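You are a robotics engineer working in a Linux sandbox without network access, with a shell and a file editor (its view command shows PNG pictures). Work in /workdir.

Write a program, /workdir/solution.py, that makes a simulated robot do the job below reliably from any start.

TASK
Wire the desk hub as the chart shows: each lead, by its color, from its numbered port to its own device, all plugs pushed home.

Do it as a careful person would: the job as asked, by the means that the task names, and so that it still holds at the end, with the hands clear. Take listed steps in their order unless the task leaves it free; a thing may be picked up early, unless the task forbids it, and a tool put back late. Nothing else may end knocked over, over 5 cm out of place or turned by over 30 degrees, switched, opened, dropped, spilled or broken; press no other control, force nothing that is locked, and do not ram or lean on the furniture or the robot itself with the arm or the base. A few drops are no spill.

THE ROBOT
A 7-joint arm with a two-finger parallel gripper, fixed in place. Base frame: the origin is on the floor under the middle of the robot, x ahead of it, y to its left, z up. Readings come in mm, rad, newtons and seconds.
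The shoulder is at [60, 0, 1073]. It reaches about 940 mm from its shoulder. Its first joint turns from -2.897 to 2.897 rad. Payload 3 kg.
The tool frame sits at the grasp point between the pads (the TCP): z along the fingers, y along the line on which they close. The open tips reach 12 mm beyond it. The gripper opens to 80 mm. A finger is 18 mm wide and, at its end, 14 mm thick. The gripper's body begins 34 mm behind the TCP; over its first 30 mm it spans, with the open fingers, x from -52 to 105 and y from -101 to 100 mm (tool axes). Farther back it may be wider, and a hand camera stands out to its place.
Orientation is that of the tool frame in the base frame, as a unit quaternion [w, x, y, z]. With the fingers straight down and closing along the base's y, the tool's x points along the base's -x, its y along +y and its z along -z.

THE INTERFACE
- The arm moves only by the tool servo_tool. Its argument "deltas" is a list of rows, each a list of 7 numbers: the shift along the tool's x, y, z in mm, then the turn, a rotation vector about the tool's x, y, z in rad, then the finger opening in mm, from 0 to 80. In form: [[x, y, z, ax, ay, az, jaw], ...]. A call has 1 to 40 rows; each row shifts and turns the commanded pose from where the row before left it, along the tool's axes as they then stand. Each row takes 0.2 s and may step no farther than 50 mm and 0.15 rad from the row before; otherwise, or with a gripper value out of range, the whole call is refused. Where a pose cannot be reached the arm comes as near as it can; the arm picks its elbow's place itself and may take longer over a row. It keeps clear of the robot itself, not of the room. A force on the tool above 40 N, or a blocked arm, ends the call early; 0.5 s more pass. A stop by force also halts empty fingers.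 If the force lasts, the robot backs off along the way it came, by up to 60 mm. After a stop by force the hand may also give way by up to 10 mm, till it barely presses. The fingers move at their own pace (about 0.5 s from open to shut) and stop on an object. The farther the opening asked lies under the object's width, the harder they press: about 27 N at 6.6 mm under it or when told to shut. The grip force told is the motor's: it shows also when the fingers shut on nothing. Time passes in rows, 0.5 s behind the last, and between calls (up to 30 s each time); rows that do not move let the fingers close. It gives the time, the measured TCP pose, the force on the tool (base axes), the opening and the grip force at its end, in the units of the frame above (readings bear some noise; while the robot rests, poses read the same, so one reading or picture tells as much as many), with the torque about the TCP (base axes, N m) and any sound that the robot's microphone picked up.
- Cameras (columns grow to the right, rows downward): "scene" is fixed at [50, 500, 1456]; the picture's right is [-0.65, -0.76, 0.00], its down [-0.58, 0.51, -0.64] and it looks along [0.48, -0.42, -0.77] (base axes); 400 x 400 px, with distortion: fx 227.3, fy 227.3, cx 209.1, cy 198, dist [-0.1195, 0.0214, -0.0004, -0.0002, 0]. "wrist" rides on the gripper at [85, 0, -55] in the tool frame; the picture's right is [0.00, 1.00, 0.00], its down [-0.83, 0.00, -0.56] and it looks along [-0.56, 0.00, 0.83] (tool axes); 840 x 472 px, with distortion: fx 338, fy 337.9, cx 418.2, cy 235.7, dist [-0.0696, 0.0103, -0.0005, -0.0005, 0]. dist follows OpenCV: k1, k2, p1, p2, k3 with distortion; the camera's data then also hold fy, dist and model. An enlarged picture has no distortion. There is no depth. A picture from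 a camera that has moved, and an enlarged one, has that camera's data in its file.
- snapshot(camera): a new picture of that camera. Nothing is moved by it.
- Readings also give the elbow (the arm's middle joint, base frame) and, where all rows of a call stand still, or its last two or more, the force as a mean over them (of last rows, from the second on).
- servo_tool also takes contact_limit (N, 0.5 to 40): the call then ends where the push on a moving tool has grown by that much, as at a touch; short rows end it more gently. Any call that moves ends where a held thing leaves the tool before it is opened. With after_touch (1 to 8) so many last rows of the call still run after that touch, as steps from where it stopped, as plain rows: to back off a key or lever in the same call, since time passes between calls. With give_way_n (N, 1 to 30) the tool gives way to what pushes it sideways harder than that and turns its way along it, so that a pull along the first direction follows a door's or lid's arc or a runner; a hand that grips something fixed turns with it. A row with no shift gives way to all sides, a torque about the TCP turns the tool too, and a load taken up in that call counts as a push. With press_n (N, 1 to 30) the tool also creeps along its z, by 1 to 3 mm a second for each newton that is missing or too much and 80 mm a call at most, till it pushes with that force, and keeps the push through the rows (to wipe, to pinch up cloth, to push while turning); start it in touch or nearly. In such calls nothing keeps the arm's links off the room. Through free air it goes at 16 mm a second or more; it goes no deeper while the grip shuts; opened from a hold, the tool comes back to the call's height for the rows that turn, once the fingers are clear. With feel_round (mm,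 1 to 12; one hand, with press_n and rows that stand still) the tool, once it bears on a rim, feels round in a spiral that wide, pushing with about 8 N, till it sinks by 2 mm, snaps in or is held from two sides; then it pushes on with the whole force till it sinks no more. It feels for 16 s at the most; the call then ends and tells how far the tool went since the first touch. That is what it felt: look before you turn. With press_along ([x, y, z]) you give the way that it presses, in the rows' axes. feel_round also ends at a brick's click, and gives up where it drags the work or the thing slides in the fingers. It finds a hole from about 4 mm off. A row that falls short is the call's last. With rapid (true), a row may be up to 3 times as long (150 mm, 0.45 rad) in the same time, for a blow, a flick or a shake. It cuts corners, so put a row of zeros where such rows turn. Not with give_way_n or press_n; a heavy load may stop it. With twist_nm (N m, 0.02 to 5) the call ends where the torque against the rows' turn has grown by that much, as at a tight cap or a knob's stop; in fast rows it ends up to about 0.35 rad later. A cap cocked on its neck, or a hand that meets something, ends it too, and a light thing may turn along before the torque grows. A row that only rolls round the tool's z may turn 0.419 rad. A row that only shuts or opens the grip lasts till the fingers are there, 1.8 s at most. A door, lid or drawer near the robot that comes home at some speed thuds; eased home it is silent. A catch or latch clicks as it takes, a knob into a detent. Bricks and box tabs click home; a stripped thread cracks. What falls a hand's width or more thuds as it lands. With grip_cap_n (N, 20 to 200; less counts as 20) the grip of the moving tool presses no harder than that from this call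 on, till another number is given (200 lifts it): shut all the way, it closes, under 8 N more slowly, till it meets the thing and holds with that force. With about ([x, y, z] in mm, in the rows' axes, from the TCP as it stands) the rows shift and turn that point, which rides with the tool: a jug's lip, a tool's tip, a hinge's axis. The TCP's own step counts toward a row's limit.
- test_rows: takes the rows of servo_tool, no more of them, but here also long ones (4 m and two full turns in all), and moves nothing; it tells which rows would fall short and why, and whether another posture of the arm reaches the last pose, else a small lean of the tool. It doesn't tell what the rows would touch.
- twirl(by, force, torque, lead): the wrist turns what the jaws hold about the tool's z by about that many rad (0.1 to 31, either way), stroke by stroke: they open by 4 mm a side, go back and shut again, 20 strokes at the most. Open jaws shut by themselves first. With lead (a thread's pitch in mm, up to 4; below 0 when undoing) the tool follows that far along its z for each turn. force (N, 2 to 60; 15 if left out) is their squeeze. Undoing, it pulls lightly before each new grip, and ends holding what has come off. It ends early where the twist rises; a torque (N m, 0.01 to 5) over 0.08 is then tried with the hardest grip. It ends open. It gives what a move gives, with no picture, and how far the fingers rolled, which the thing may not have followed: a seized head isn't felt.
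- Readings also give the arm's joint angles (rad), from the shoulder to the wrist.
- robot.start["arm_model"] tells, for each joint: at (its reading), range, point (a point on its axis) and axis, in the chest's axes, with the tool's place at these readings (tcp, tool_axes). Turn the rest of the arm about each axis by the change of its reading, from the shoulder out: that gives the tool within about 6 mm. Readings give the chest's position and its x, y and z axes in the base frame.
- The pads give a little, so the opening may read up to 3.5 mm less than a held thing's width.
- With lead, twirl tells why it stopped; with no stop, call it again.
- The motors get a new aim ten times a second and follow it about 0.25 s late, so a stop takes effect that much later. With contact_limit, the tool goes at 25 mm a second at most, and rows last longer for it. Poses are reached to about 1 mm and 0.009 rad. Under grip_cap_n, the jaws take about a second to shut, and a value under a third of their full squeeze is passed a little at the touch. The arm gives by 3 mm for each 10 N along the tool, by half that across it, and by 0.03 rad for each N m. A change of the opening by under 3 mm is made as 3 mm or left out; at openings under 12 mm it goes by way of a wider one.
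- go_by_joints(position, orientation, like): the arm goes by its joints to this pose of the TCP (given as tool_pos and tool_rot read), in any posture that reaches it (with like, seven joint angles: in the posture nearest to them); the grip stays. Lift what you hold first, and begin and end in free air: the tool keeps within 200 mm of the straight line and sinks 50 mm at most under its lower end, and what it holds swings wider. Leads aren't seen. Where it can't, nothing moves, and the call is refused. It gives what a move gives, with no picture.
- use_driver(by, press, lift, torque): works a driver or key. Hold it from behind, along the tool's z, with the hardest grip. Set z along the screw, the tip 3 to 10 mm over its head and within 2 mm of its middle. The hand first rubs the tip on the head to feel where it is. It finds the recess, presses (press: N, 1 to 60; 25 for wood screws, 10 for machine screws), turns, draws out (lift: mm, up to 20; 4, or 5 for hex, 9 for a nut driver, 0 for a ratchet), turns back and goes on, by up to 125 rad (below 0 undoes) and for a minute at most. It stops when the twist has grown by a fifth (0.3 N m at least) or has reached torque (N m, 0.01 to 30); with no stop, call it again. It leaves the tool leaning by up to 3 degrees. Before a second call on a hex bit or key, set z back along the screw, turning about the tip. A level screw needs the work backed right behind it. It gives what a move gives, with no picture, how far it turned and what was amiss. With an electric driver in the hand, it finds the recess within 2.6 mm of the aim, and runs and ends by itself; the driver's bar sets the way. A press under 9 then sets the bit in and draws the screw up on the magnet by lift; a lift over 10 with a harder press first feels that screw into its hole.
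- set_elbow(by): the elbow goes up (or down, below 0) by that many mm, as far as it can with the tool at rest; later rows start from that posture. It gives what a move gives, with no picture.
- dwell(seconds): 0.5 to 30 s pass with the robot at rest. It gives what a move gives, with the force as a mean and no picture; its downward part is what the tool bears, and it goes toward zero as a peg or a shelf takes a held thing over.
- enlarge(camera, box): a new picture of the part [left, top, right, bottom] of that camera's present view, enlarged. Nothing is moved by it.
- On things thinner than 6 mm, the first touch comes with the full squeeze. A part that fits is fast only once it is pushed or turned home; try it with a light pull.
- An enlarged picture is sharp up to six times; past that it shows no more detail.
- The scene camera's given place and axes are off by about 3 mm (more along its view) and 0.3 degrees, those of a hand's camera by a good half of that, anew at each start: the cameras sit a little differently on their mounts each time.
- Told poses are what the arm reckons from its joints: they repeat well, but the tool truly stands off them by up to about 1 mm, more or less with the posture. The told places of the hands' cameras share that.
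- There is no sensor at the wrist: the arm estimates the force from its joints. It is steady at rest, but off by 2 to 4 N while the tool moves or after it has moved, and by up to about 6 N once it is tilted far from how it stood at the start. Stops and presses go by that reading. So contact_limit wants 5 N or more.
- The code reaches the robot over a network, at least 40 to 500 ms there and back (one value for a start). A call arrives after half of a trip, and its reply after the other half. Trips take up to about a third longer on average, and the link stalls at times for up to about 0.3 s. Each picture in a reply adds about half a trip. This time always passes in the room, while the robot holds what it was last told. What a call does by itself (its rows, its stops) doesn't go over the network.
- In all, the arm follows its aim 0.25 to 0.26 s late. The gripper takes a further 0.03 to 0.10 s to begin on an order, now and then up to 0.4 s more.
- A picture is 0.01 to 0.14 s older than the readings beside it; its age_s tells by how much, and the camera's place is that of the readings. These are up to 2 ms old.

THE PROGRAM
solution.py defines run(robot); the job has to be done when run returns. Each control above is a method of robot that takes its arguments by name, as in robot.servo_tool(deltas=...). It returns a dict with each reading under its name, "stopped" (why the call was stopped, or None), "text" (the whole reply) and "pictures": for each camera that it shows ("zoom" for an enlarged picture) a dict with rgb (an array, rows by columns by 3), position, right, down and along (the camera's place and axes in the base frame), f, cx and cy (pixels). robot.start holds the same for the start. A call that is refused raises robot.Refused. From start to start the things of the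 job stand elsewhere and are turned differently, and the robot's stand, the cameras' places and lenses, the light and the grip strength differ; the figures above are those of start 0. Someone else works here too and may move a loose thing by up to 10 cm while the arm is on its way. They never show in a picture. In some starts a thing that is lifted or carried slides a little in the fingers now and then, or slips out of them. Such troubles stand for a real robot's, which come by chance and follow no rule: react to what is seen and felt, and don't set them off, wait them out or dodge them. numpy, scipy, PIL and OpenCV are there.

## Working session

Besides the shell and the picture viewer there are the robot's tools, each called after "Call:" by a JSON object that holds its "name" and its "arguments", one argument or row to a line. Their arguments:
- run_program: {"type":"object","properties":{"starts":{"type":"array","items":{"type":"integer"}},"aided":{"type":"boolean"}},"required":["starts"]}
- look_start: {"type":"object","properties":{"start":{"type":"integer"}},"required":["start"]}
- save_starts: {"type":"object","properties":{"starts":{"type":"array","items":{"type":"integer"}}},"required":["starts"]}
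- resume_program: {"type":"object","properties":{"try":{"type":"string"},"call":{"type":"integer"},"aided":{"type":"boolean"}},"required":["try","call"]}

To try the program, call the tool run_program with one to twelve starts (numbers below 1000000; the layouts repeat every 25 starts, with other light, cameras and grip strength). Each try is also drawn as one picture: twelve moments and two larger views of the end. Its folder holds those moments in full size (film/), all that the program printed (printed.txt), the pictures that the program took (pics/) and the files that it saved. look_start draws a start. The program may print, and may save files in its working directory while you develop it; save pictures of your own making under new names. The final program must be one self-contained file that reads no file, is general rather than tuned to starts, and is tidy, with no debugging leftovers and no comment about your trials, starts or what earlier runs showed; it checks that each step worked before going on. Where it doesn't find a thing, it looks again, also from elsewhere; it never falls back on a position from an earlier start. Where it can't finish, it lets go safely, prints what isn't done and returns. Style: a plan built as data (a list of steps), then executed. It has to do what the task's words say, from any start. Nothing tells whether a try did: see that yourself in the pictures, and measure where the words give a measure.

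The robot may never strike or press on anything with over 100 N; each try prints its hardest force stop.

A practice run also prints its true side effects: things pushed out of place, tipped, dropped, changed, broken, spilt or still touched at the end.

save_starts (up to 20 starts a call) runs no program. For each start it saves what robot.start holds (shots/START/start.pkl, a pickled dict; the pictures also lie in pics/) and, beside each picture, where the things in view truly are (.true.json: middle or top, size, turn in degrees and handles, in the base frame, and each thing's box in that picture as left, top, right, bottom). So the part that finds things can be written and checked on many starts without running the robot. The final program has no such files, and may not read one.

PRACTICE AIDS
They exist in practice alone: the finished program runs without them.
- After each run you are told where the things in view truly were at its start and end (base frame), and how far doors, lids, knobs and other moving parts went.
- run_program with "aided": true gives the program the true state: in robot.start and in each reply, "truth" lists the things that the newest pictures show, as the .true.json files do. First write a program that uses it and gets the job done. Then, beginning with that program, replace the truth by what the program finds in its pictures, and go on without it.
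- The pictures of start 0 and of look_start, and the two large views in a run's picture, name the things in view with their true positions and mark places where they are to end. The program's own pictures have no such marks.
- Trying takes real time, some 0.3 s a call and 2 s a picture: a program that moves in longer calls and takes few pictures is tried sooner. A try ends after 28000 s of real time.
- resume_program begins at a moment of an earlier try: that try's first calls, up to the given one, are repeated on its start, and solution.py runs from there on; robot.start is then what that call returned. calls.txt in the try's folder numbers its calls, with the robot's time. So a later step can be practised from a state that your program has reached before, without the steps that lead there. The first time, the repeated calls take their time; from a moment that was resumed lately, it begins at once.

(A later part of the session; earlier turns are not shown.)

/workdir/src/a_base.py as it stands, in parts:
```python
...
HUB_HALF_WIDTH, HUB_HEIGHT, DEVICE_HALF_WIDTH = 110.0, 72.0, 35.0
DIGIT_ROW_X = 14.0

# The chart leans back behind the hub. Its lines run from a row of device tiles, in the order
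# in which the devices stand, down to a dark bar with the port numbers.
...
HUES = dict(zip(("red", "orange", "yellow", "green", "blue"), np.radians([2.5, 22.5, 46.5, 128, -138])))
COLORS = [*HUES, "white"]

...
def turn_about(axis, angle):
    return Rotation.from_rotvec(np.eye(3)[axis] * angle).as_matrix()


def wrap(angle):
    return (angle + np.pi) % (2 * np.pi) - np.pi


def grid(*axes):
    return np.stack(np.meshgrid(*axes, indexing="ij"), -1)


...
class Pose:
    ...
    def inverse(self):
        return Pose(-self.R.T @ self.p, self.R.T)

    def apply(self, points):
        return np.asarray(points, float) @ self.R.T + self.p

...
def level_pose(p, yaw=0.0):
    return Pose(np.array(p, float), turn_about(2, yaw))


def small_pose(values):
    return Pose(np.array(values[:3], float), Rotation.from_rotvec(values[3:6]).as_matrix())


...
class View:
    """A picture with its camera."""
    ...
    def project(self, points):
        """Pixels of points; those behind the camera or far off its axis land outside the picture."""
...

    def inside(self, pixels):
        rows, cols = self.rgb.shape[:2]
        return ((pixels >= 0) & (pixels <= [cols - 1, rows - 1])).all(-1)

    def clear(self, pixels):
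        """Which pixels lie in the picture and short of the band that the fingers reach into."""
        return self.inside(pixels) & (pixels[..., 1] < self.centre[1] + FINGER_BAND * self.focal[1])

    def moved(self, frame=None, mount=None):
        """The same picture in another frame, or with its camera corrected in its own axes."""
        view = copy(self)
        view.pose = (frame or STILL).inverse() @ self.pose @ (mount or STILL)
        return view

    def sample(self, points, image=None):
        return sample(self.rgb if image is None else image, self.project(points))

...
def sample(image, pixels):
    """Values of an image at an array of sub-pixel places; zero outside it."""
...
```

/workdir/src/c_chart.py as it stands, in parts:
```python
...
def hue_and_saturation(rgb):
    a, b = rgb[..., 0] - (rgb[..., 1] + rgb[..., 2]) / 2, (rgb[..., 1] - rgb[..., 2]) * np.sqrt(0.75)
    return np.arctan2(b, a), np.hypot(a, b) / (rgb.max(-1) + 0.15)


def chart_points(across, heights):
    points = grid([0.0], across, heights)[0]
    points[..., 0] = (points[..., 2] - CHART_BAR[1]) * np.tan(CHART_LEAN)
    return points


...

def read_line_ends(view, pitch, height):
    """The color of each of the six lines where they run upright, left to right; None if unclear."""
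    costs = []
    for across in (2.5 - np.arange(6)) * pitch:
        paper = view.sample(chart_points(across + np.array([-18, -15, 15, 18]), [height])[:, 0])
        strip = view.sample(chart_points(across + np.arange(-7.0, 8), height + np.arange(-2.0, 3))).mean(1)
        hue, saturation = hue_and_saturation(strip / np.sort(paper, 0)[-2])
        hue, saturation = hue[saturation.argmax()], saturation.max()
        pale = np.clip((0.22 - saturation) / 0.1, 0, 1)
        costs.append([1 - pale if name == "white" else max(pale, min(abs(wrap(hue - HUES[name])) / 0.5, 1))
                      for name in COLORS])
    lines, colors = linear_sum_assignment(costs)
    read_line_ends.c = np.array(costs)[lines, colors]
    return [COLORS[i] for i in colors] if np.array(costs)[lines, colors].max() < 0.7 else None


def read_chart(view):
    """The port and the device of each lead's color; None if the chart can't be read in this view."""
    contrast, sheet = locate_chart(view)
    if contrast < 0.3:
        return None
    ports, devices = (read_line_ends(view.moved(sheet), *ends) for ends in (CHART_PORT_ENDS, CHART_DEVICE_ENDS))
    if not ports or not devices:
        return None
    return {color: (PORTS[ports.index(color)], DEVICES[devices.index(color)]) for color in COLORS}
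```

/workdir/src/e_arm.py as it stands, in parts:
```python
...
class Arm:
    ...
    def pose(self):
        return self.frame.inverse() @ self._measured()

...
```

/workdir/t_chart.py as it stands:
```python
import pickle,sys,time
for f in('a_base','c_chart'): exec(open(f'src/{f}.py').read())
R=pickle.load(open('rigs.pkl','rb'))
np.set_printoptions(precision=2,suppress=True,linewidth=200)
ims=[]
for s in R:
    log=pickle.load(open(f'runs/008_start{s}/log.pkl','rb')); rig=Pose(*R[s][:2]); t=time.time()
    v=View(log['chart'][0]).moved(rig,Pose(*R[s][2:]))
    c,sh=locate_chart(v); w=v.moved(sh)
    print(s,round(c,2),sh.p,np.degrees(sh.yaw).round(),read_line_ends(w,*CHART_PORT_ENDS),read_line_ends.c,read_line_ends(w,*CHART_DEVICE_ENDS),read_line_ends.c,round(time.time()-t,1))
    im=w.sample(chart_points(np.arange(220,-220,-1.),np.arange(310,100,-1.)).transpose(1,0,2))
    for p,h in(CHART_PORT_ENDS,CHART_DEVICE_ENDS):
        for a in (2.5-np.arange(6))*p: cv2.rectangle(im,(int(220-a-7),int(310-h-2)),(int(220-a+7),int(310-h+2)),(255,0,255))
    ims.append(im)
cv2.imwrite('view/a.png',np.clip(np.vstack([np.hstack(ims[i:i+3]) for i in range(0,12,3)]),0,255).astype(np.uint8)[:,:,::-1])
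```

View /workdir/view/a.png

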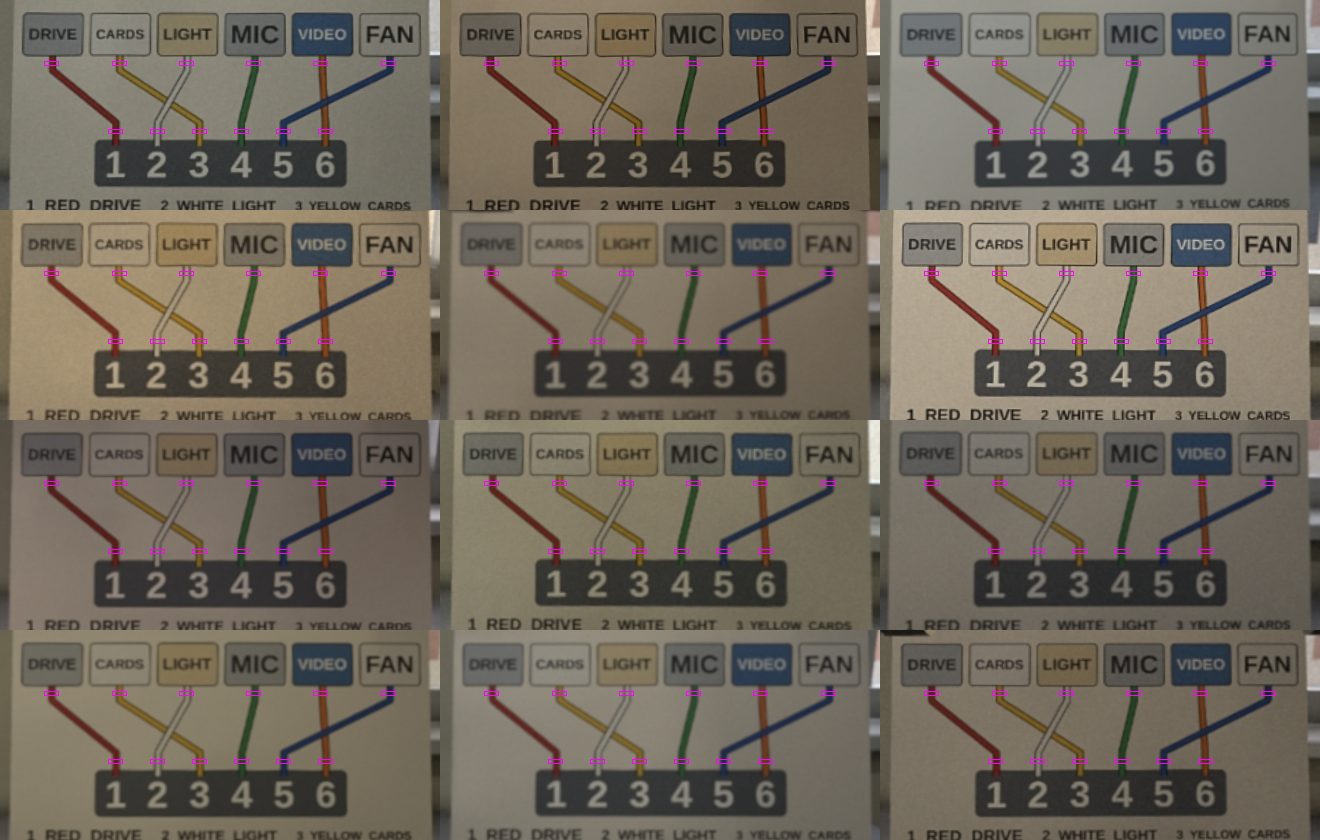

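```bash
cd /workdir && python3 - <<'E'
s=open('/workdir/src/c_chart.py').read()
a=s.index('def read_line_ends'); b=s.index('def read_chart')
s=s[:a]+'''def read_line_ends(view, pitch, height):
    """The color of each of the six lines where they run upright, left to right; None if unclear."""
    tints = []
    for across in (2.5 - np.arange(6)) * pitch:
        paper = view.sample(chart_points(across + np.array([-18, -15, 15, 18]), [height])[:, 0])
        strip = view.sample(chart_points(across + np.arange(-7.0, 8), height + np.arange(-2.0, 3))).mean(1)
        strip = ndimage.uniform_filter1d(strip, 3, axis=0) / np.median(paper, 0)
        hue, saturation = hue_and_saturation(strip)
        tints.append((hue[saturation.argmax()], saturation.max()))
    hue, saturation = np.array(tints).T
    strength = np.clip(saturation / np.median(saturation), 0, 1)
    costs = np.array([strength if name == "white" else np.maximum(1 - strength, np.abs(wrap(hue - HUES[name])) / 0.5)
                      for name in COLORS]).clip(0, 1).T
    lines, colors = linear_sum_assignment(costs)
    read_line_ends.c = costs[lines, colors]
    return [COLORS[i] for i in colors] if costs[lines, colors].max() < 0.75 else None


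'''+s[b:]
open('/workdir/src/c_chart.py','w').write(s)
E
python3 t_chart.py | cut -c1-220
```

```text
0 0.78 [124.  66.   0.] -3.0 ['red', 'white', 'yellow', 'green', 'blue', 'orange'] [0.03 0.08 0.04 0.31 0.02 0.  ] ['red', 'yellow', 'white', 'green', 'orange', 'blue'] [0.04 0.03 0.08 0.32 0.   0.05] 0.3
1 0.79 [132. -82.   0.] -4.0 ['red', 'white', 'yellow', 'green', 'blue', 'orange'] [0.03 0.11 0.   0.33 0.05 0.08] ['red', 'yellow', 'white', 'green', 'orange', 'blue'] [0.03 0.02 0.11 0.3  0.04 0.07] 0.3
3 0.74 [104.  36.   0.] -2.0 ['red', 'white', 'yellow', 'green', 'blue', 'orange'] [0.04 0.07 0.02 0.33 0.03 0.  ] ['red', 'yellow', 'white', 'green', 'orange', 'blue'] [0.06 0.02 0.06 0.33 0.03 0.02] 0.3
6 0.76 [152. -24.   0.] -4.0 ['red', 'white', 'yellow', 'green', 'blue', 'orange'] [0.07 0.11 0.02 0.33 0.08 0.03] ['red', 'yellow', 'white', 'green', 'orange', 'blue'] [0.05 0.01 0.11 0.3  0.03 0.09] 0.3
7 0.71 [116.  32.   0.] -2.0 ['red', 'white', 'yellow', 'green', 'blue', 'orange'] [0.01 0.09 0.03 0.34 0.13 0.03] ['red', 'yellow', 'white', 'green', 'orange', 'blue'] [0.   0.02 0.08 0.34 0.04 0.11] 0.2
8 0.79 [144.  40.   0.] 6.0 ['red', 'white', 'yellow', 'green', 'blue', 'orange'] [0.02 0.11 0.03 0.31 0.02 0.03] ['red', 'yellow', 'white', 'green', 'orange', 'blue'] [0.03 0.02 0.09 0.32 0.04 0.  ] 0.2
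12 0.75 [120. -12.   0.] -3.0 ['red', 'white', 'yellow', 'green', 'blue', 'orange'] [0.01 0.07 0.02 0.32 0.03 0.01] ['red', 'yellow', 'white', 'green', 'orange', 'blue'] [0.02 0.02 0.08 0.32 0.01 0.05] 0.3
13 0.74 [140.  20.   0.] 7.0 ['red', 'white', 'yellow', 'green', 'blue', 'orange'] [0.02 0.08 0.   0.32 0.05 0.03] ['red', 'yellow', 'white', 'green', 'orange', 'blue'] [0.02 0.02 0.08 0.31 0.   0.04] 0.3
16 0.77 [124.  10.   0.] -0.0 ['red', 'white', 'yellow', 'green', 'blue', 'orange'] [0.   0.07 0.   0.32 0.04 0.03] ['red', 'yellow', 'white', 'green', 'orange', 'blue'] [0.04 0.   0.08 0.33 0.05 0.08] 0.3
17 0.76 [152. -14.   0.] -2.0 ['red', 'white', 'yellow', 'green', 'blue', 'orange'] [0.03 0.1  0.   0.32 0.1  0.01] ['red', 'yellow', 'white', 'green', 'orange', 'blue'] [0.02 0.02 0.08 0.32 0.01 0.07] 0.3
18 0.69 [140. -36.   0.] -3.0 ['red', 'white', 'yellow', 'green', 'blue', 'orange'] [0.03 0.06 0.02 0.34 0.06 0.05] ['red', 'yellow', 'white', 'green', 'orange', 'blue'] [0.02 0.01 0.07 0.32 0.04 0.08] 0.3
22 0.75 [144.  12.   0.] 3.0 ['red', 'white', 'yellow', 'green', 'blue', 'orange'] [0.03 0.11 0.06 0.3  0.06 0.02] ['red', 'yellow', 'white', 'green', 'orange', 'blue'] [0.   0.   0.11 0.3  0.04 0.12] 0.3
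```

```bash
cd /workdir && cat > src/d_leads.py <<'E'


# ---------------------------------------------------------------- finding plugs


def box_corners(xs, ys, zs):
    return grid(xs, ys, zs).reshape(-1, 3)


class LeadView:
    """How much each pixel of a rig-frame view shows each lead's color, and where that can be told."""

    def __init__(self, view):
        self.view = view
        rows, cols = view.rgb.shape[:2]
        pixels = grid(np.arange(0.0, rows, 4), np.arange(0.0, cols, 4))[..., ::-1] + 1.5
        rays = view.rays(pixels)
        on_desk = view.pose.p - rays * view.pose.p[2] / np.minimum(rays[..., 2:], -1e-3)
        x, y = on_desk[..., 0], on_desk[..., 1]
        desk = view.clear(pixels) & (x < 0) & (x > -WORK_DEPTH) & (np.abs(y) < WORK_HALF_WIDTH)
        small = cv2.resize(view.rgb, desk.shape[::-1], interpolation=cv2.INTER_AREA)
        rgb = cv2.GaussianBlur(view.rgb, (0, 0), 0.7) / np.median(small[desk], 0)
        hue, saturation = hue_and_saturation(rgb)
        nearest = np.argmin([np.abs(wrap(hue - HUES[name])) for name in HUES], 0)
        self.masks = {name: ((nearest == i) * np.clip(2 * saturation / SATURATIONS[name] - 0.5, 0, 1)).astype(np.float32)
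                      for i, name in enumerate(HUES)}
        colored = sum(self.masks.values())
        bare = desk & (cv2.resize(colored, desk.shape[::-1], interpolation=cv2.INTER_AREA) < 0.1)
        filled = small.mean(-1)[tuple(ndimage.distance_transform_edt(~bare, return_indices=True)[1])]
        kernel = 2 * round(5 * view.focal[0] / view.pose.p[2]) + 5
        level = cv2.resize(cv2.medianBlur(filled.astype(np.uint8), kernel).astype(np.float32), (cols, rows))
        lift = cv2.GaussianBlur(view.rgb.mean(-1), (0, 0), 0.7) / (level + 1)
        self.lift=lift
        self.masks["white"] = (np.clip((lift - 1.1) / 0.25, 0, 1) * (1 - colored)).astype(np.float32)
        self.known = cv2.resize(desk.astype(np.float32), (cols, rows))
E
python3 - <<'E'
s=open('/workdir/src/a_base.py').read()
s=s.replace('''COLORS = [''','''SATURATIONS = dict(zip(HUES, (0.6, 0.6, 0.6, 0.42, 0.52)))
COLORS = [''')
s=s.replace("DIGIT_ROW_X = 14.0\n","DIGIT_ROW_X = 14.0\nWORK_DEPTH, WORK_HALF_WIDTH = 420.0, 520.0  # The part of the desk that is searched.\n")
s=s.replace('''    def inside(self, pixels):''','''    def rays(self, pixels):
        flat = (np.asarray(pixels, float).reshape(-1, 1, 2) - self.centre) / self.focal
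        ideal = cv2.undistortPoints(flat, np.eye(3), self.dist)[:, 0]
        return (np.c_[ideal, np.ones(len(ideal))] @ self.pose.R.T).reshape(np.shape(pixels)[:-1] + (3,))

    def inside(self, pixels):''')
open('/workdir/src/a_base.py','w').write(s)
E
cat > dev.py <<'E'
import pickle,sys,time
for f in('a_base','b_rig','b2_fit','c_chart','d_leads'): exec(compile(open(f'/workdir/src/{f}.py').read(),f,'exec'))
np.set_printoptions(precision=2,suppress=True,linewidth=200)
PAL=dict(red=(255,0,0),orange=(255,140,0),yellow=(255,255,0),green=(0,200,0),blue=(40,80,255),white=(255,255,255))
def paint(L):
    im=sum(L.masks[c][...,None]*np.array(PAL[c]) for c in COLORS)
    return np.where(L.known[...,None]>.5,im,im*.4+50)
def montage(ims,cols,k=1,rot=True,name='view/a.png'):
    ims=[cv2.resize(np.clip(i[::-1,::-1] if rot else i,0,255).astype(np.uint8),None,fx=k,fy=k,interpolation=cv2.INTER_AREA if k<1 else cv2.INTER_CUBIC) for i in ims]
    h=max(i.shape[0] for i in ims); w=max(i.shape[1] for i in ims)
    ims=[np.pad(i,((0,h-i.shape[0]+2),(0,w-i.shape[1]+2),(0,0)),constant_values=90) for i in ims]
    while len(ims)%cols: ims.append(np.zeros_like(ims[0]))
    cv2.imwrite('/workdir/'+name,np.vstack([np.hstack(ims[i:i+cols]) for i in range(0,len(ims),cols)])[:,:,::-1])
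E
cat > t_seg.py <<'E'
exec(open('dev.py').read())
R=pickle.load(open('rigs.pkl','rb')); ims=[]
for s in R:
    log=pickle.load(open(f'runs/008_start{s}/log.pkl','rb')); t=time.time()
    L=LeadView(View(log['survey3'][0]).moved(Pose(*R[s][:2]),Pose(*R[s][2:]))); ims.append(paint(L)[:350])
print(time.time()-t)
montage(ims,3,.75)
E
python3 t_seg.py
```

```text
0.0972909927368164
```

View /workdir/view/a.png

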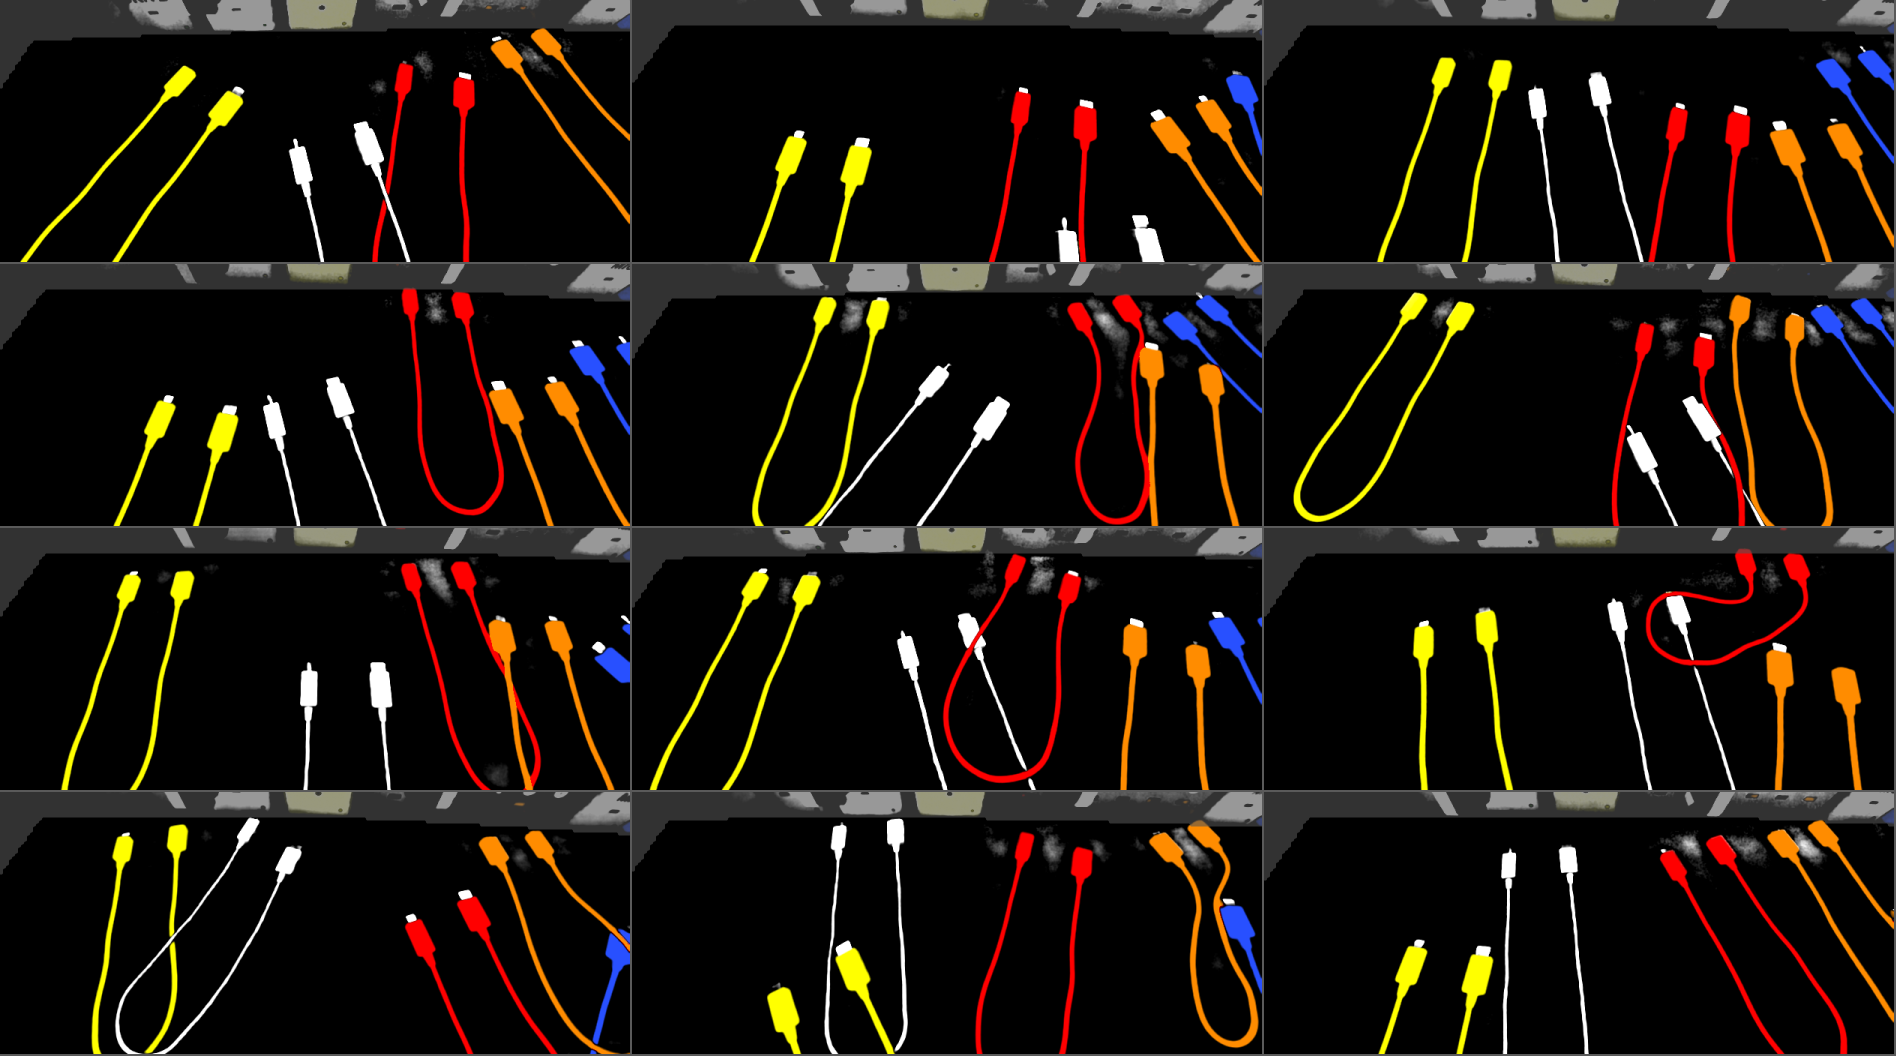

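```bash
cd /workdir && cat > src/d_leads.py <<'E'


# ---------------------------------------------------------------- finding plugs


@dataclass(frozen=True)
class Plug:
    """Plug axes: x toward its tip, z up, the origin in the middle of its body's front."""
    color: str
    pose: Pose
    width: float
    misfit: float = 0.0


class LeadView:
    """How much each pixel of a rig-frame view shows each lead's color, and where that can be told."""

    def __init__(self, view):
        self.view = view
        rows, cols = view.rgb.shape[:2]
        pixels = grid(np.arange(0.0, rows, 4), np.arange(0.0, cols, 4))[..., ::-1] + 1.5
        rays = view.rays(pixels)
        on_desk = view.pose.p - rays * view.pose.p[2] / np.minimum(rays[..., 2:], -1e-3)
        x, y = on_desk[..., 0], on_desk[..., 1]
        desk = view.clear(pixels) & (x < 0) & (x > -WORK_DEPTH) & (np.abs(y) < WORK_HALF_WIDTH)
        self.known = cv2.resize(desk.astype(np.float32), (cols, rows))

        def shrunk(image):
            return cv2.resize(image, desk.shape[::-1], interpolation=cv2.INTER_AREA)

        rgb = cv2.GaussianBlur(view.rgb, (0, 0), 0.7) / np.median(shrunk(view.rgb)[desk], 0)
        hue, saturation = hue_and_saturation(rgb)
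        nearest = np.argmin([np.abs(wrap(hue - HUES[name])) for name in HUES], 0)
        self.masks = {name: np.float32(nearest == i) * np.float32(2 * saturation / SATURATIONS[name] - 0.5).clip(0, 1)
                      for i, name in enumerate(HUES)}
        colored, gray = sum(self.masks.values()), np.float32(rgb.mean(-1))
        bare = desk & ~ndimage.binary_dilation(shrunk(colored) > 0.1, iterations=2)
        filled = shrunk(gray)[tuple(ndimage.distance_transform_edt(~bare, return_indices=True)[1])]
        kernel = 2 * round(5 * view.focal[0] / view.pose.p[2]) + 5
        level = cv2.resize(np.float32(cv2.medianBlur(np.uint8((100 * filled).clip(1, 255)), kernel)), (cols, rows))
        self.masks["white"] = ((100 * gray / level - 1.15) / 0.3).clip(0, 1) * (1 - colored)
        self.any_lead = colored + self.masks["white"]

    def evidence(self, color):
        """Per pixel: the color's mask, and the weight it has where no other lead or thing is in the way."""
        mask = self.masks[color]
        return np.dstack([mask, self.known * (1 - 2 * (self.any_lead - mask)).clip(0, 1)])


def color_hull(looks, color, points):
    """How surely all views show the color at these points; half where other leads hide them in all."""
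    hull, told, seen = np.ones(points.shape[:-1]), np.zeros(points.shape[:-1]), np.zeros(points.shape[:-1])
    for look in looks:
        pixels = look.view.project(points)
        mask, weight = np.moveaxis(sample(look.evidence(color), pixels), -1, 0)
        hull = np.minimum(hull, 1 - weight * (1 - mask))
        told, seen = np.maximum(told, weight), np.maximum(seen, sample(look.known, pixels))
    return hull * seen * (0.5 + 0.5 * told)


def guess_plugs(looks, color, low, high):
    """Level poses between two corners on the desk where the color has a plug's shape, the best first."""
    axes = [np.arange(a - 50.0, b + 50.0) for a, b in zip(low, high)]
    top, middle = (np.float32(color_hull(looks, color, grid(*axes, [z])[:, :, 0])) for z in (10.0, 5.5))
    cells = np.argwhere((cv2.blur(top, (9, 9)) > 0.6)[50:-50, 50:-50]) + 50
    cells = cells[cells.sum(1) % 2 == 0][:3000]
    if not len(cells):
        return []
    yaws = np.radians(np.arange(0, 360, 5))
    spins = np.array([turn_about(2, yaw)[:2, :2].T for yaw in yaws])

    def share(image, xs, ys):
        probes = grid(np.array(xs) + BODY_LENGTH / 2, ys).reshape(-1, 2)
        return sample(image, (cells[:, None, None] + probes @ spins)[..., ::-1]).mean(-1)

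    along = np.linspace(-BODY_LENGTH + 2, -2, 6)
    scores = (share(top, along, [-5, 0, 5]) - 0.7 * share(top, along, [-12, 12]) - 0.5 * share(top, [3, 5], [-6.5, 6.5])
              + 0.5 * share(middle, -BODY_LENGTH - np.array([5, 9, 13, 17]), [0]) - 0.3 * share(middle, [13, 17], [0])
              - 0.5 * share(top, -BODY_LENGTH - np.array([6, 9]), [-7, 7]))
    poses, free = [], scores.max(1) > 0.75
    while free.any() and len(poses) < 4:
        best = np.flatnonzero(free)[scores[free].max(1).argmax()]
        centre = level_pose([axes[0][cells[best, 0]], axes[1][cells[best, 1]], 5.5], yaws[scores[best].argmax()])
        poses.append(centre @ level_pose([BODY_LENGTH / 2, 0, 0]))
        guess_plugs.sc.append(scores[best].max())
        free &= np.abs((cells - cells[best]) @ centre.R[:2, :2] / [26, 11]).max(1) > 1
    return poses
guess_plugs.sc=[]

def bevelled_box(xs, half_width, half_height, bevel=0.9):
    corners = grid(xs, [-half_width, half_width], [-half_height, half_height]).reshape(-1, 3)
    inward = -np.sign(corners - corners.mean(0)) * bevel
    return np.vstack([corners + inward * (1 - axis) for axis in np.eye(3)])


def coverage(view, points, pixels, softness=0.7):
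    """How much the outline of a convex solid covers these pixels."""
    corners = view.project(points)
    corners = corners[cv2.convexHull(np.float32(corners), returnPoints=False)[:, 0]]
    normals = (np.roll(corners, -1, 0) - corners) @ [[0, -1], [1, 0]]
    normals /= np.linalg.norm(normals, axis=1, keepdims=True) + 1e-9
    outside = (pixels @ normals.T - (corners * normals).sum(1)).max(1)
    return 1 / (1 + np.exp(np.clip(outside / softness, -30, 30)))


def fit_plug(looks, color, guess):
    """The pose and width of the plug body whose outline agrees best with the color in all views."""
    patches = []
    for look in looks:
        corners = look.view.project(guess.apply(bevelled_box([-BODY_LENGTH - 6, 6], 13.5, 8)))
        if look.view.inside(corners).any() and corners.min() > -500:
            pixels = grid(*(np.arange(a, b, 1.5) for a, b in zip(corners.min(0), corners.max(0)))).reshape(-1, 2)
            mask, weight = sample(look.evidence(color), pixels).T
            keep = (weight > 0.5) & (coverage(look.view, guess.apply(bevelled_box([-BODY_LENGTH - 6, 6], 13.5, 8)), pixels) > 0.5)
            patches.append((look.view, pixels[keep], mask[keep]))

    def residuals(values):
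        pose, half_width = guess @ small_pose(values), values[6] / 2
        body = bevelled_box([-BODY_LENGTH-values[7], 0], half_width, PLUG_HEIGHT / 2)
        sure = body[body[:, 2] > 0] if color == "white" else body
        maybe = [body, bevelled_box([-BODY_LENGTH - 14, -BODY_LENGTH + 2], 3.8, 3.8)]
        maybe += [bevelled_box([-2, 10], 6.2, 2.4)] * (color == "white")
        misses = []
        for view, pixels, mask in patches:
            most = np.max([coverage(view, pose.apply(part), pixels) for part in maybe], 0)
            misses.append(mask - np.clip(mask, coverage(view, pose.apply(sure), pixels), most))
        return np.concatenate([*misses, values[2:5] / [2.0, 0.1, 0.1], [(values[6] - 15.5) / 5, values[7]/LS]])

    fit = least_squares(residuals, [0, 0, 0, 0, 0, 0, 15.5,0], x_scale=[1, 1, 1, 0.1, 0.1, 0.05, 1,1], ftol=1e-3, max_nfev=15)
    fit_plug.x=fit.x
    return Plug(color, guess @ small_pose(fit.x), fit.x[6], np.mean(fit.fun ** 2))
E
sed -i 's/^# The chart leans/BODY_LENGTH, PLUG_HEIGHT = 29.0, 11.0\nPLUG_WIDTHS = {"wide": 17.0, "small": 14.0}\n\n# The chart leans/' src/a_base.py
cat > t_plug.py <<'E'
exec(open('dev.py').read())
LS=float(sys.argv[1])
R=pickle.load(open('rigs.pkl','rb')); rows=[]
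for s in R:
    log=pickle.load(open(f'runs/008_start{s}/log.pkl','rb')); t0=time.time(); rig=Pose(*R[s][:2])
    looks=[LeadView(View(log[f'survey{i}'][0]).moved(rig,Pose(*R[s][2:]))) for i in range(5)]
    tr={t['name']:t for k in log if k!='rig' for t in log[k][4] if 'plug' in t['name']}
    for c in COLORS:
        guess_plugs.sc=[]; G=guess_plugs(looks,c,(-350,-420),(0,450)); sc=guess_plugs.sc
        if len(G)!=2 or min(sc)<1.1: print(s,c,'n',len(G),np.round(sc,2),[g.p for g in G])
        for g in G:
            p=fit_plug(looks,c,g); T=[(np.linalg.norm(rig.inverse().apply(t['centre'])-p.pose.p),n,t) for n,t in tr.items() if n.startswith(c)]
            if not T or min(T)[0]>35: continue
            _,n,t=min(T); e=p.pose.inverse().apply(rig.inverse().apply(t['centre'])); dy=np.degrees(wrap(np.radians(t['yaw']+90)-rig.yaw-p.pose.yaw))
            rows.append((s,n,t['size'][0],t['size'][2],*e,dy,p.width,fit_plug.x[7],p.misfit*100,p.pose.p[2]))
    print(s,round(time.time()-t0,1))
for key in [(w,l,wh) for w,l in((17,49),(14,46),(14,50)) for wh in(0,1)]:
    a=np.array([r[4:] for r in rows if r[2:4]==key[:2] and r[1].startswith('white')==key[2]])
    if len(a): print(key,len(a),'ex ey ez yaw w dl misfit z'); print(np.percentile(a,[0,50,100],axis=0)); print(a.std(0))
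E
python3 t_plug.py 3
```

```text
0 white n 4 [1.39 1.15 0.97 0.84] [array([-136.99,  192.75,    5.5 ]), array([-123.99,  133.75,    5.5 ]), array([ -12.56, -367.74,    5.5 ]), array([ -68.5, -370. ,    5.5])]
0 3.3
1 3.2
3 green n 4 [1.4  1.35 0.94 0.81] [array([-121.37, -272.04,    5.5 ]), array([-102.37, -329.04,    5.5 ]), array([-305.5, -391. ,    5.5]), array([-247.72, -385.48,    5.5 ])]
3 white n 4 [1.18 1.17 0.94 0.79] [array([-93.99, 211.75,   5.5 ]), array([-77.72, 152.52,   5.5 ]), array([ -58.5, -372. ,    5.5]), array([  -2.99, -367.25,    5.5 ])]
3 3.5
6 white n 3 [1.39 1.33 0.91] [array([-150.37,  200.96,    5.5 ]), array([-131.37,  143.96,    5.5 ]), array([ -55.5, -373. ,    5.5])]
6 3.0
7 white n 4 [1.4  1.24 0.89 0.81] [array([-138.89,  126.68,    5.5 ]), array([-103.89,  175.68,    5.5 ]), array([  -9.56, -370.74,    5.5 ]), array([ -66.44, -370.74,    5.5 ])]
7 3.3
8 green n 3 [1.44 1.39 0.77] [array([ -45.86, -329.13,    5.5 ]), array([ -20.44, -278.25,    5.5 ]), array([ -68.63, -252.04,    5.5 ])]
8 white n 3 [1.18 1.16 1.  ] [array([-166.86,  120.13,    5.5 ]), array([-141.86,   65.13,    5.5 ]), array([ -11.37, -366.04,    5.5 ])]
8 3.2
12 orange n 3 [1.42 1.39 0.75] [array([-97.56,  -9.26,   5.5 ]), array([-95.56, -71.26,   5.5 ]), array([-227.72,   10.52,    5.5 ])]
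12 white n 3 [1.37 1.34 0.8 ] [array([-149.5,  114. ,    5.5]), array([-150.5,  175. ,    5.5]), array([  -7.99, -370.25,    5.5 ])]
12 3.3
13 yellow n 2 [1.21 1.05] [array([-40.72, 310.48,   5.5 ]), array([-35.72, 369.48,   5.5 ])]
13 white n 3 [1.36 1.03 0.76] [array([-109.37,  209.96,    5.5 ]), array([-92.37, 152.96,   5.5 ]), array([ -91.25, -403.44,    5.5 ])]
13 3.0
16 red n 3 [1.47 1.42 0.76] [array([-13.56, -75.26,   5.5 ]), array([-11.56, -15.26,   5.5 ]), array([-73.26,  90.44,   5.5 ])]
16 green n 4 [1.5  1.32 0.99 0.84] [array([-165.12, -246.68,    5.5 ]), array([-131.12, -294.68,    5.5 ]), array([-321.44, -404.26,    5.5 ]), array([-266.37, -393.04,    5.5 ])]
16 white n 3 [1.   0.98 0.81] [array([-100.44,   76.74,    5.5 ]), array([-77.56, 139.26,   5.5 ]), array([ -54.5, -372. ,    5.5])]
16 3.4
17 red n 3 [1.49 1.46 0.77] [array([-101.99,   17.75,    5.5 ]), array([-127.37,   73.96,    5.5 ]), array([-269.14,  -44.13,    5.5 ])]
17 white n 3 [1.4  1.14 0.99] [array([-16.37, 235.04,   5.5 ]), array([-53.37, 188.04,   5.5 ]), array([ -43.28, -368.48,    5.5 ])]
17 3.3
18 white n 4 [1.46 1.43 0.95 0.87] [array([-20.72, 285.52,   5.5 ]), array([-12.72, 225.52,   5.5 ]), array([  -6.99, -367.25,    5.5 ]), array([ -62.44, -370.74,    5.5 ])]
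18 3.2
22 white n 4 [1.32 1.28 1.04 0.83] [array([-65.56, 241.26,   5.5 ]), array([-57.72, 184.52,   5.5 ]), array([ -10.99, -369.25,    5.5 ]), array([ -67.5, -373. ,    5.5])]
22 3.0
(17, 49, 0) 55 ex ey ez yaw w dl misfit z
[[-17.96  -3.41  -2.14  -0.89  15.78  -0.37   0.22   4.55]
 [-15.4    0.18  -0.68   0.07  16.57   0.57   0.39   5.72]
 [-13.44   3.89   0.83   1.31  17.44   1.18   2.68   6.81]]
[1.01 1.86 0.6  0.51 0.37 0.43 0.35 0.36]
(17, 49, 1) 12 ex ey ez yaw w dl misfit z
[[ -16.04   -2.99   -2.28 -179.11   15.2    -0.83    0.16    5.39]
 [ -14.67   -0.29   -1.22   -0.02   15.92   -0.47    0.26    6.21]
 [ -13.99    3.15   -0.28    1.65   16.94    0.16    1.17    6.75]]
[ 0.65  1.82  0.61 49.57  0.46  0.32  0.26  0.46]
(14, 46, 0) 48 ex ey ez yaw w dl misfit z
[[-19.16  -3.61  -2.52  -1.2   12.75  -0.7    0.19   3.9 ]
 [-16.66   0.34  -0.64  -0.04  13.48   0.44   0.34   5.63]
 [-15.33   4.16   1.04   0.81  15.17   1.13   0.6    7.  ]]
[0.91 1.82 0.77 0.49 0.47 0.39 0.11 0.56]
(14, 50, 0) 4 ex ey ez yaw w dl misfit z
[[-14.48  -1.67  -1.51  -0.48  13.28  -0.25   0.31   5.24]
 [-13.88   1.89  -0.69   0.49  13.33   0.25   0.36   5.74]
 [-13.17   3.49   0.44   0.97  13.58   0.47   0.45   6.17]]
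[0.47 1.89 0.8  0.55 0.12 0.26 0.06 0.34]
(14, 50, 1) 12 ex ey ez yaw w dl misfit z
[[-15.64  -3.14  -2.74  -1.25  12.81  -1.18   0.15   5.26]
 [-14.41   0.74  -0.77  -0.2   13.26  -0.84   0.19   5.81]
 [-13.64   2.68  -0.05   0.79  13.78   0.07   0.4    7.45]]
[0.56 1.83 0.71 0.51 0.27 0.38 0.07 0.56]
```

```bash
cd /workdir && ls runs/009_start0 runs/009_start0/pics | head -40; cat runs/009_start0/pics/*zoom.json | head -c 900; echo; head -12 runs/009_start0/calls.txt | cut -c1-200; df -h . | tail -1; du -sh runs; sed -n '/ys 2 0/,/out/p' runs/009_start0/log.txt | head -3
```

```text
runs/009_start0:
calls.txt
film
film.png
log.pkl
log.txt
pics
printed.txt
solution.py

runs/009_start0/pics:
000_scene.json
000_scene.png
000_wrist.json
000_wrist.png
014_zoom.json
014_zoom.png
020_zoom.json
020_zoom.png
026_zoom.json
026_zoom.png
032_zoom.json
032_zoom.png
038_zoom.json
038_zoom.png
044_zoom.json
044_zoom.png
051_wrist.json
051_wrist.png
064_zoom.json
064_zoom.png
070_zoom.json
070_zoom.png
076_zoom.json
076_zoom.png
082_zoom.json
082_zoom.png
088_zoom.json
088_zoom.png
094_zoom.json
{"position": [376.4, 437.2, 809.5], "right": [-0.7065, 0.7077, -0.0028], "down": [0.4149, 0.4174, 0.8085], "along": [0.5734, 0.57, -0.5885], "f": 1156.1, "cx": 413.0, "cy": -49.1, "age_s": 0.103}{"position": [376.7, 436.1, 808.4], "right": [-0.7084, 0.7058, -0.002], "down": [0.4116, 0.4154, 0.8112], "along": [0.5733, 0.5739, -0.5848], "f": 1156.1, "cx": 413.0, "cy": -49.1, "age_s": 0.105}{"position": [376.8, 436.6, 807.9], "right": [-0.7059, 0.7083, 0.0001], "down": [0.4147, 0.4131, 0.8108], "along": [0.5743, 0.5723, -0.5853], "f": 1156.1, "cx": 413.0, "cy": -49.1, "age_s": 0.087}{"position": [376.5, 436.7, 809.3], "right": [-0.7091, 0.7052, 0.0021], "down": [0.4148, 0.4147, 0.8099], "along":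 [0.5703, 0.5751, -0.5866], "f": 1156.1, "cx": 413.0, "cy": -49.1, "age_s": 0.078}{"position": [377.1, 436.2, 809.1], "right": [-0.7055, 0.7087, 0.0051], "down": [0.4166, 0.4088, 0.8121], "along": [0
1 2.4 s go_by_joints
2 4.4 s servo_tool
3 6.2 s servo_tool
4 7.1 s servo_tool
5 8.7 s servo_tool
6 10.6 s servo_tool
7 11.4 s servo_tool
8 14.9 s servo_tool
9 17.1 s servo_tool
10 17.8 s servo_tool
11 17.9 s enlarge
12 18.7 s servo_tool
/dev/vda        252G  1.8G   80G   3% /
358M	runs
ys 2 0 from [-30.6   1.9   0.1] to [-21.6   1.    0.3] F [ 1.6  0.6 -1.4] dt 3.5 snap | stopped in row 5: it sank and bears again, or is held from two sides; the commanded pose is now the measured one | clock: 14.9
tool_pos: [452.8, 514.0, 786.3]
tool_rot: [0.152, -0.377, 0.911, 0.061]
```

```bash
cd /workdir && ls src && wc -l src/* && cat src/a_base.py | sed -n 1,150p
```

```text
a_base.py
b2_fit.py
b_rig.py
c_chart.py
d_leads.py
e_arm.py
  174 src/a_base.py
   60 src/b2_fit.py
   31 src/b_rig.py
   63 src/c_chart.py
  131 src/d_leads.py
   89 src/e_arm.py
  548 total
"""Wire the desk hub as its chart shows, with the hand camera and a two-finger gripper."""
from copy import copy
from dataclasses import dataclass, replace
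from itertools import product

import cv2
import numpy as np
from scipy import ndimage
from scipy.optimize import least_squares, linear_sum_assignment, minimize
from scipy.spatial.transform import Rotation

UP = np.array([0.0, 0.0, 1.0])
SHOULDER = np.array([60.0, 0.0, 1073.0])
DESK_Z = 740.0  # Usual desk height; refined from the sockets.

# The hub and its devices stand in a row with their faces in one plane. Rig axes, in mm:
# x into the faces, y to the left, z up from the desk, the origin under the hub's face.
SOCKET_Z = 36.0
BOX_DEPTH = 66.0
HUB_HALF_WIDTH, HUB_HEIGHT, DEVICE_HALF_WIDTH = 110.0, 72.0, 35.0
DIGIT_ROW_X = 14.0
WORK_DEPTH, WORK_HALF_WIDTH = 420.0, 520.0  # The part of the desk that is searched.

BODY_LENGTH, PLUG_HEIGHT = 29.0, 11.0
PLUG_WIDTHS = {"wide": 17.0, "small": 14.0}

# The chart leans back behind the hub. Its lines run from a row of device tiles, in the order
# in which the devices stand, down to a dark bar with the port numbers.
CHART_LEAN = np.radians(14)
CHART_BAR = (126.0, 147.0, 24.0)  # Half width, height of its middle, half height.
CHART_PORT_ENDS, CHART_DEVICE_ENDS = (42.0, 179.0), (67.3, 247.0)  # Pitch and height of the line ends.

HUES = dict(zip(("red", "orange", "yellow", "green", "blue"), np.radians([2.5, 22.5, 46.5, 128, -138])))
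SATURATIONS = dict(zip(HUES, (0.6, 0.6, 0.6, 0.42, 0.52)))
COLORS = [*HUES, "white"]

MOUNT_SPREAD = np.array([1.5, 1.5, 2.5, 0.003, 0.003, 0.003])  # Doubt about the camera's seat, in its axes.
FINGER_BAND = 0.24  # Tangent of the angle below the wrist camera's axis where the fingertips begin.


@dataclass(frozen=True)
class Socket:
    name: str
    y: float
    size: tuple  # Width and height of the dark opening.
    box_height: float
    end: str  # Which plug of a lead it takes.
    tip: float  # Length of that plug's metal tip.


PORTS = [Socket(f"port {n}", 119.0 - 34 * n, (12.6, 5.0), HUB_HEIGHT, "wide", 9.0) for n in range(1, 7)]
DEVICES = [
    Socket("DRIVE", 341.0, (9.4, 3.8), 105.0, "small", 6.5),
    Socket("CARDS", 253.0, (9.4, 3.8), 70.0, "small", 6.5),
    Socket("LIGHT", 165.0, (6.4, 6.4), 82.0, "small", 10.0),
    Socket("MIC", -165.0, (9.4, 3.8), 77.0, "small", 6.5),
    Socket("VIDEO", -253.0, (9.4, 3.8), 70.0, "small", 6.5),
    Socket("FAN", -341.0, (6.4, 6.4), 125.0, "small", 10.0),
]
SOCKETS = PORTS + DEVICES
BOXES = [(0.0, HUB_HALF_WIDTH, HUB_HEIGHT)] + [(d.y, DEVICE_HALF_WIDTH, d.box_height) for d in DEVICES]


# ---------------------------------------------------------------- geometry


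def turn_about(axis, angle):
    return Rotation.from_rotvec(np.eye(3)[axis] * angle).as_matrix()


def wrap(angle):
    return (angle + np.pi) % (2 * np.pi) - np.pi


def grid(*axes):
    return np.stack(np.meshgrid(*axes, indexing="ij"), -1)


@dataclass(frozen=True)
class Pose:
    p: np.ndarray
    R: np.ndarray

    def __matmul__(self, other):
        return Pose(self.p + self.R @ other.p, self.R @ other.R)

    def inverse(self):
        return Pose(-self.R.T @ self.p, self.R.T)

    def apply(self, points):
        return np.asarray(points, float) @ self.R.T + self.p

    def shifted(self, x=0.0, y=0.0, z=0.0):
        return Pose(self.p + [x, y, z], self.R)

    @property
    def yaw(self):
        return np.arctan2(-self.R[0, 1], self.R[1, 1])


def level_pose(p, yaw=0.0):
    return Pose(np.array(p, float), turn_about(2, yaw))


def small_pose(values):
    return Pose(np.array(values[:3], float), Rotation.from_rotvec(values[3:6]).as_matrix())


STILL = level_pose([0, 0, 0])


def hand_pose(p, yaw=0.0, tilt=0.0):
    """Fingers down and leaning toward the heading yaw by tilt degrees, the camera behind them."""
    return Pose(np.array(p, float), turn_about(2, yaw) @ turn_about(1, np.pi - np.radians(tilt)))


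class View:
    """A picture with its camera."""

    def __init__(self, picture):
        self.rgb = np.asarray(picture["rgb"], np.float32)
        axes = np.array([picture["right"], picture["down"], picture["along"]], float).T
        self.pose = Pose(np.array(picture["position"], float), Rotation.from_matrix(axes).as_matrix())
        self.focal = np.array([picture["f"], picture.get("fy", picture["f"])], float)
        self.centre = np.array([picture["cx"], picture["cy"]], float)
        self.dist = np.array(picture.get("dist", np.zeros(5)), float)

    def project(self, points):
        """Pixels of points; those behind the camera or far off its axis land outside the picture."""
        q = (np.asarray(points, float) - self.pose.p) @ self.pose.R
        depth = np.maximum(q[..., 2], 1e-3)
        x, y = np.clip(q[..., 0] / depth, -9, 9), np.clip(q[..., 1] / depth, -9, 9)
        k1, k2, p1, p2, k3 = self.dist
        r2 = x * x + y * y
        gain = 1 + r2 * (k1 + r2 * (k2 + r2 * k3))
        u = x * gain + 2 * p1 * x * y + p2 * (r2 + 2 * x * x)
        v = y * gain + p1 * (r2 + 2 * y * y) + 2 * p2 * x * y
        pixels = np.stack([u, v], -1) * self.focal + self.centre
        return np.where((r2 < 4)[..., None], pixels, -1e3)

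    def rays(self, pixels):
        flat = (np.asarray(pixels, float).reshape(-1, 1, 2) - self.centre) / self.focal
        ideal = cv2.undistortPoints(flat, np.eye(3), self.dist)[:, 0]
        return (np.c_[ideal, np.ones(len(ideal))] @ self.pose.R.T).reshape(np.shape(pixels)[:-1] + (3,))

    def inside(self, pixels):
        rows, cols = self.rgb.shape[:2]
        return ((pixels >= 0) & (pixels <= [cols - 1, rows - 1])).all(-1)

    def clear(self, pixels):
```

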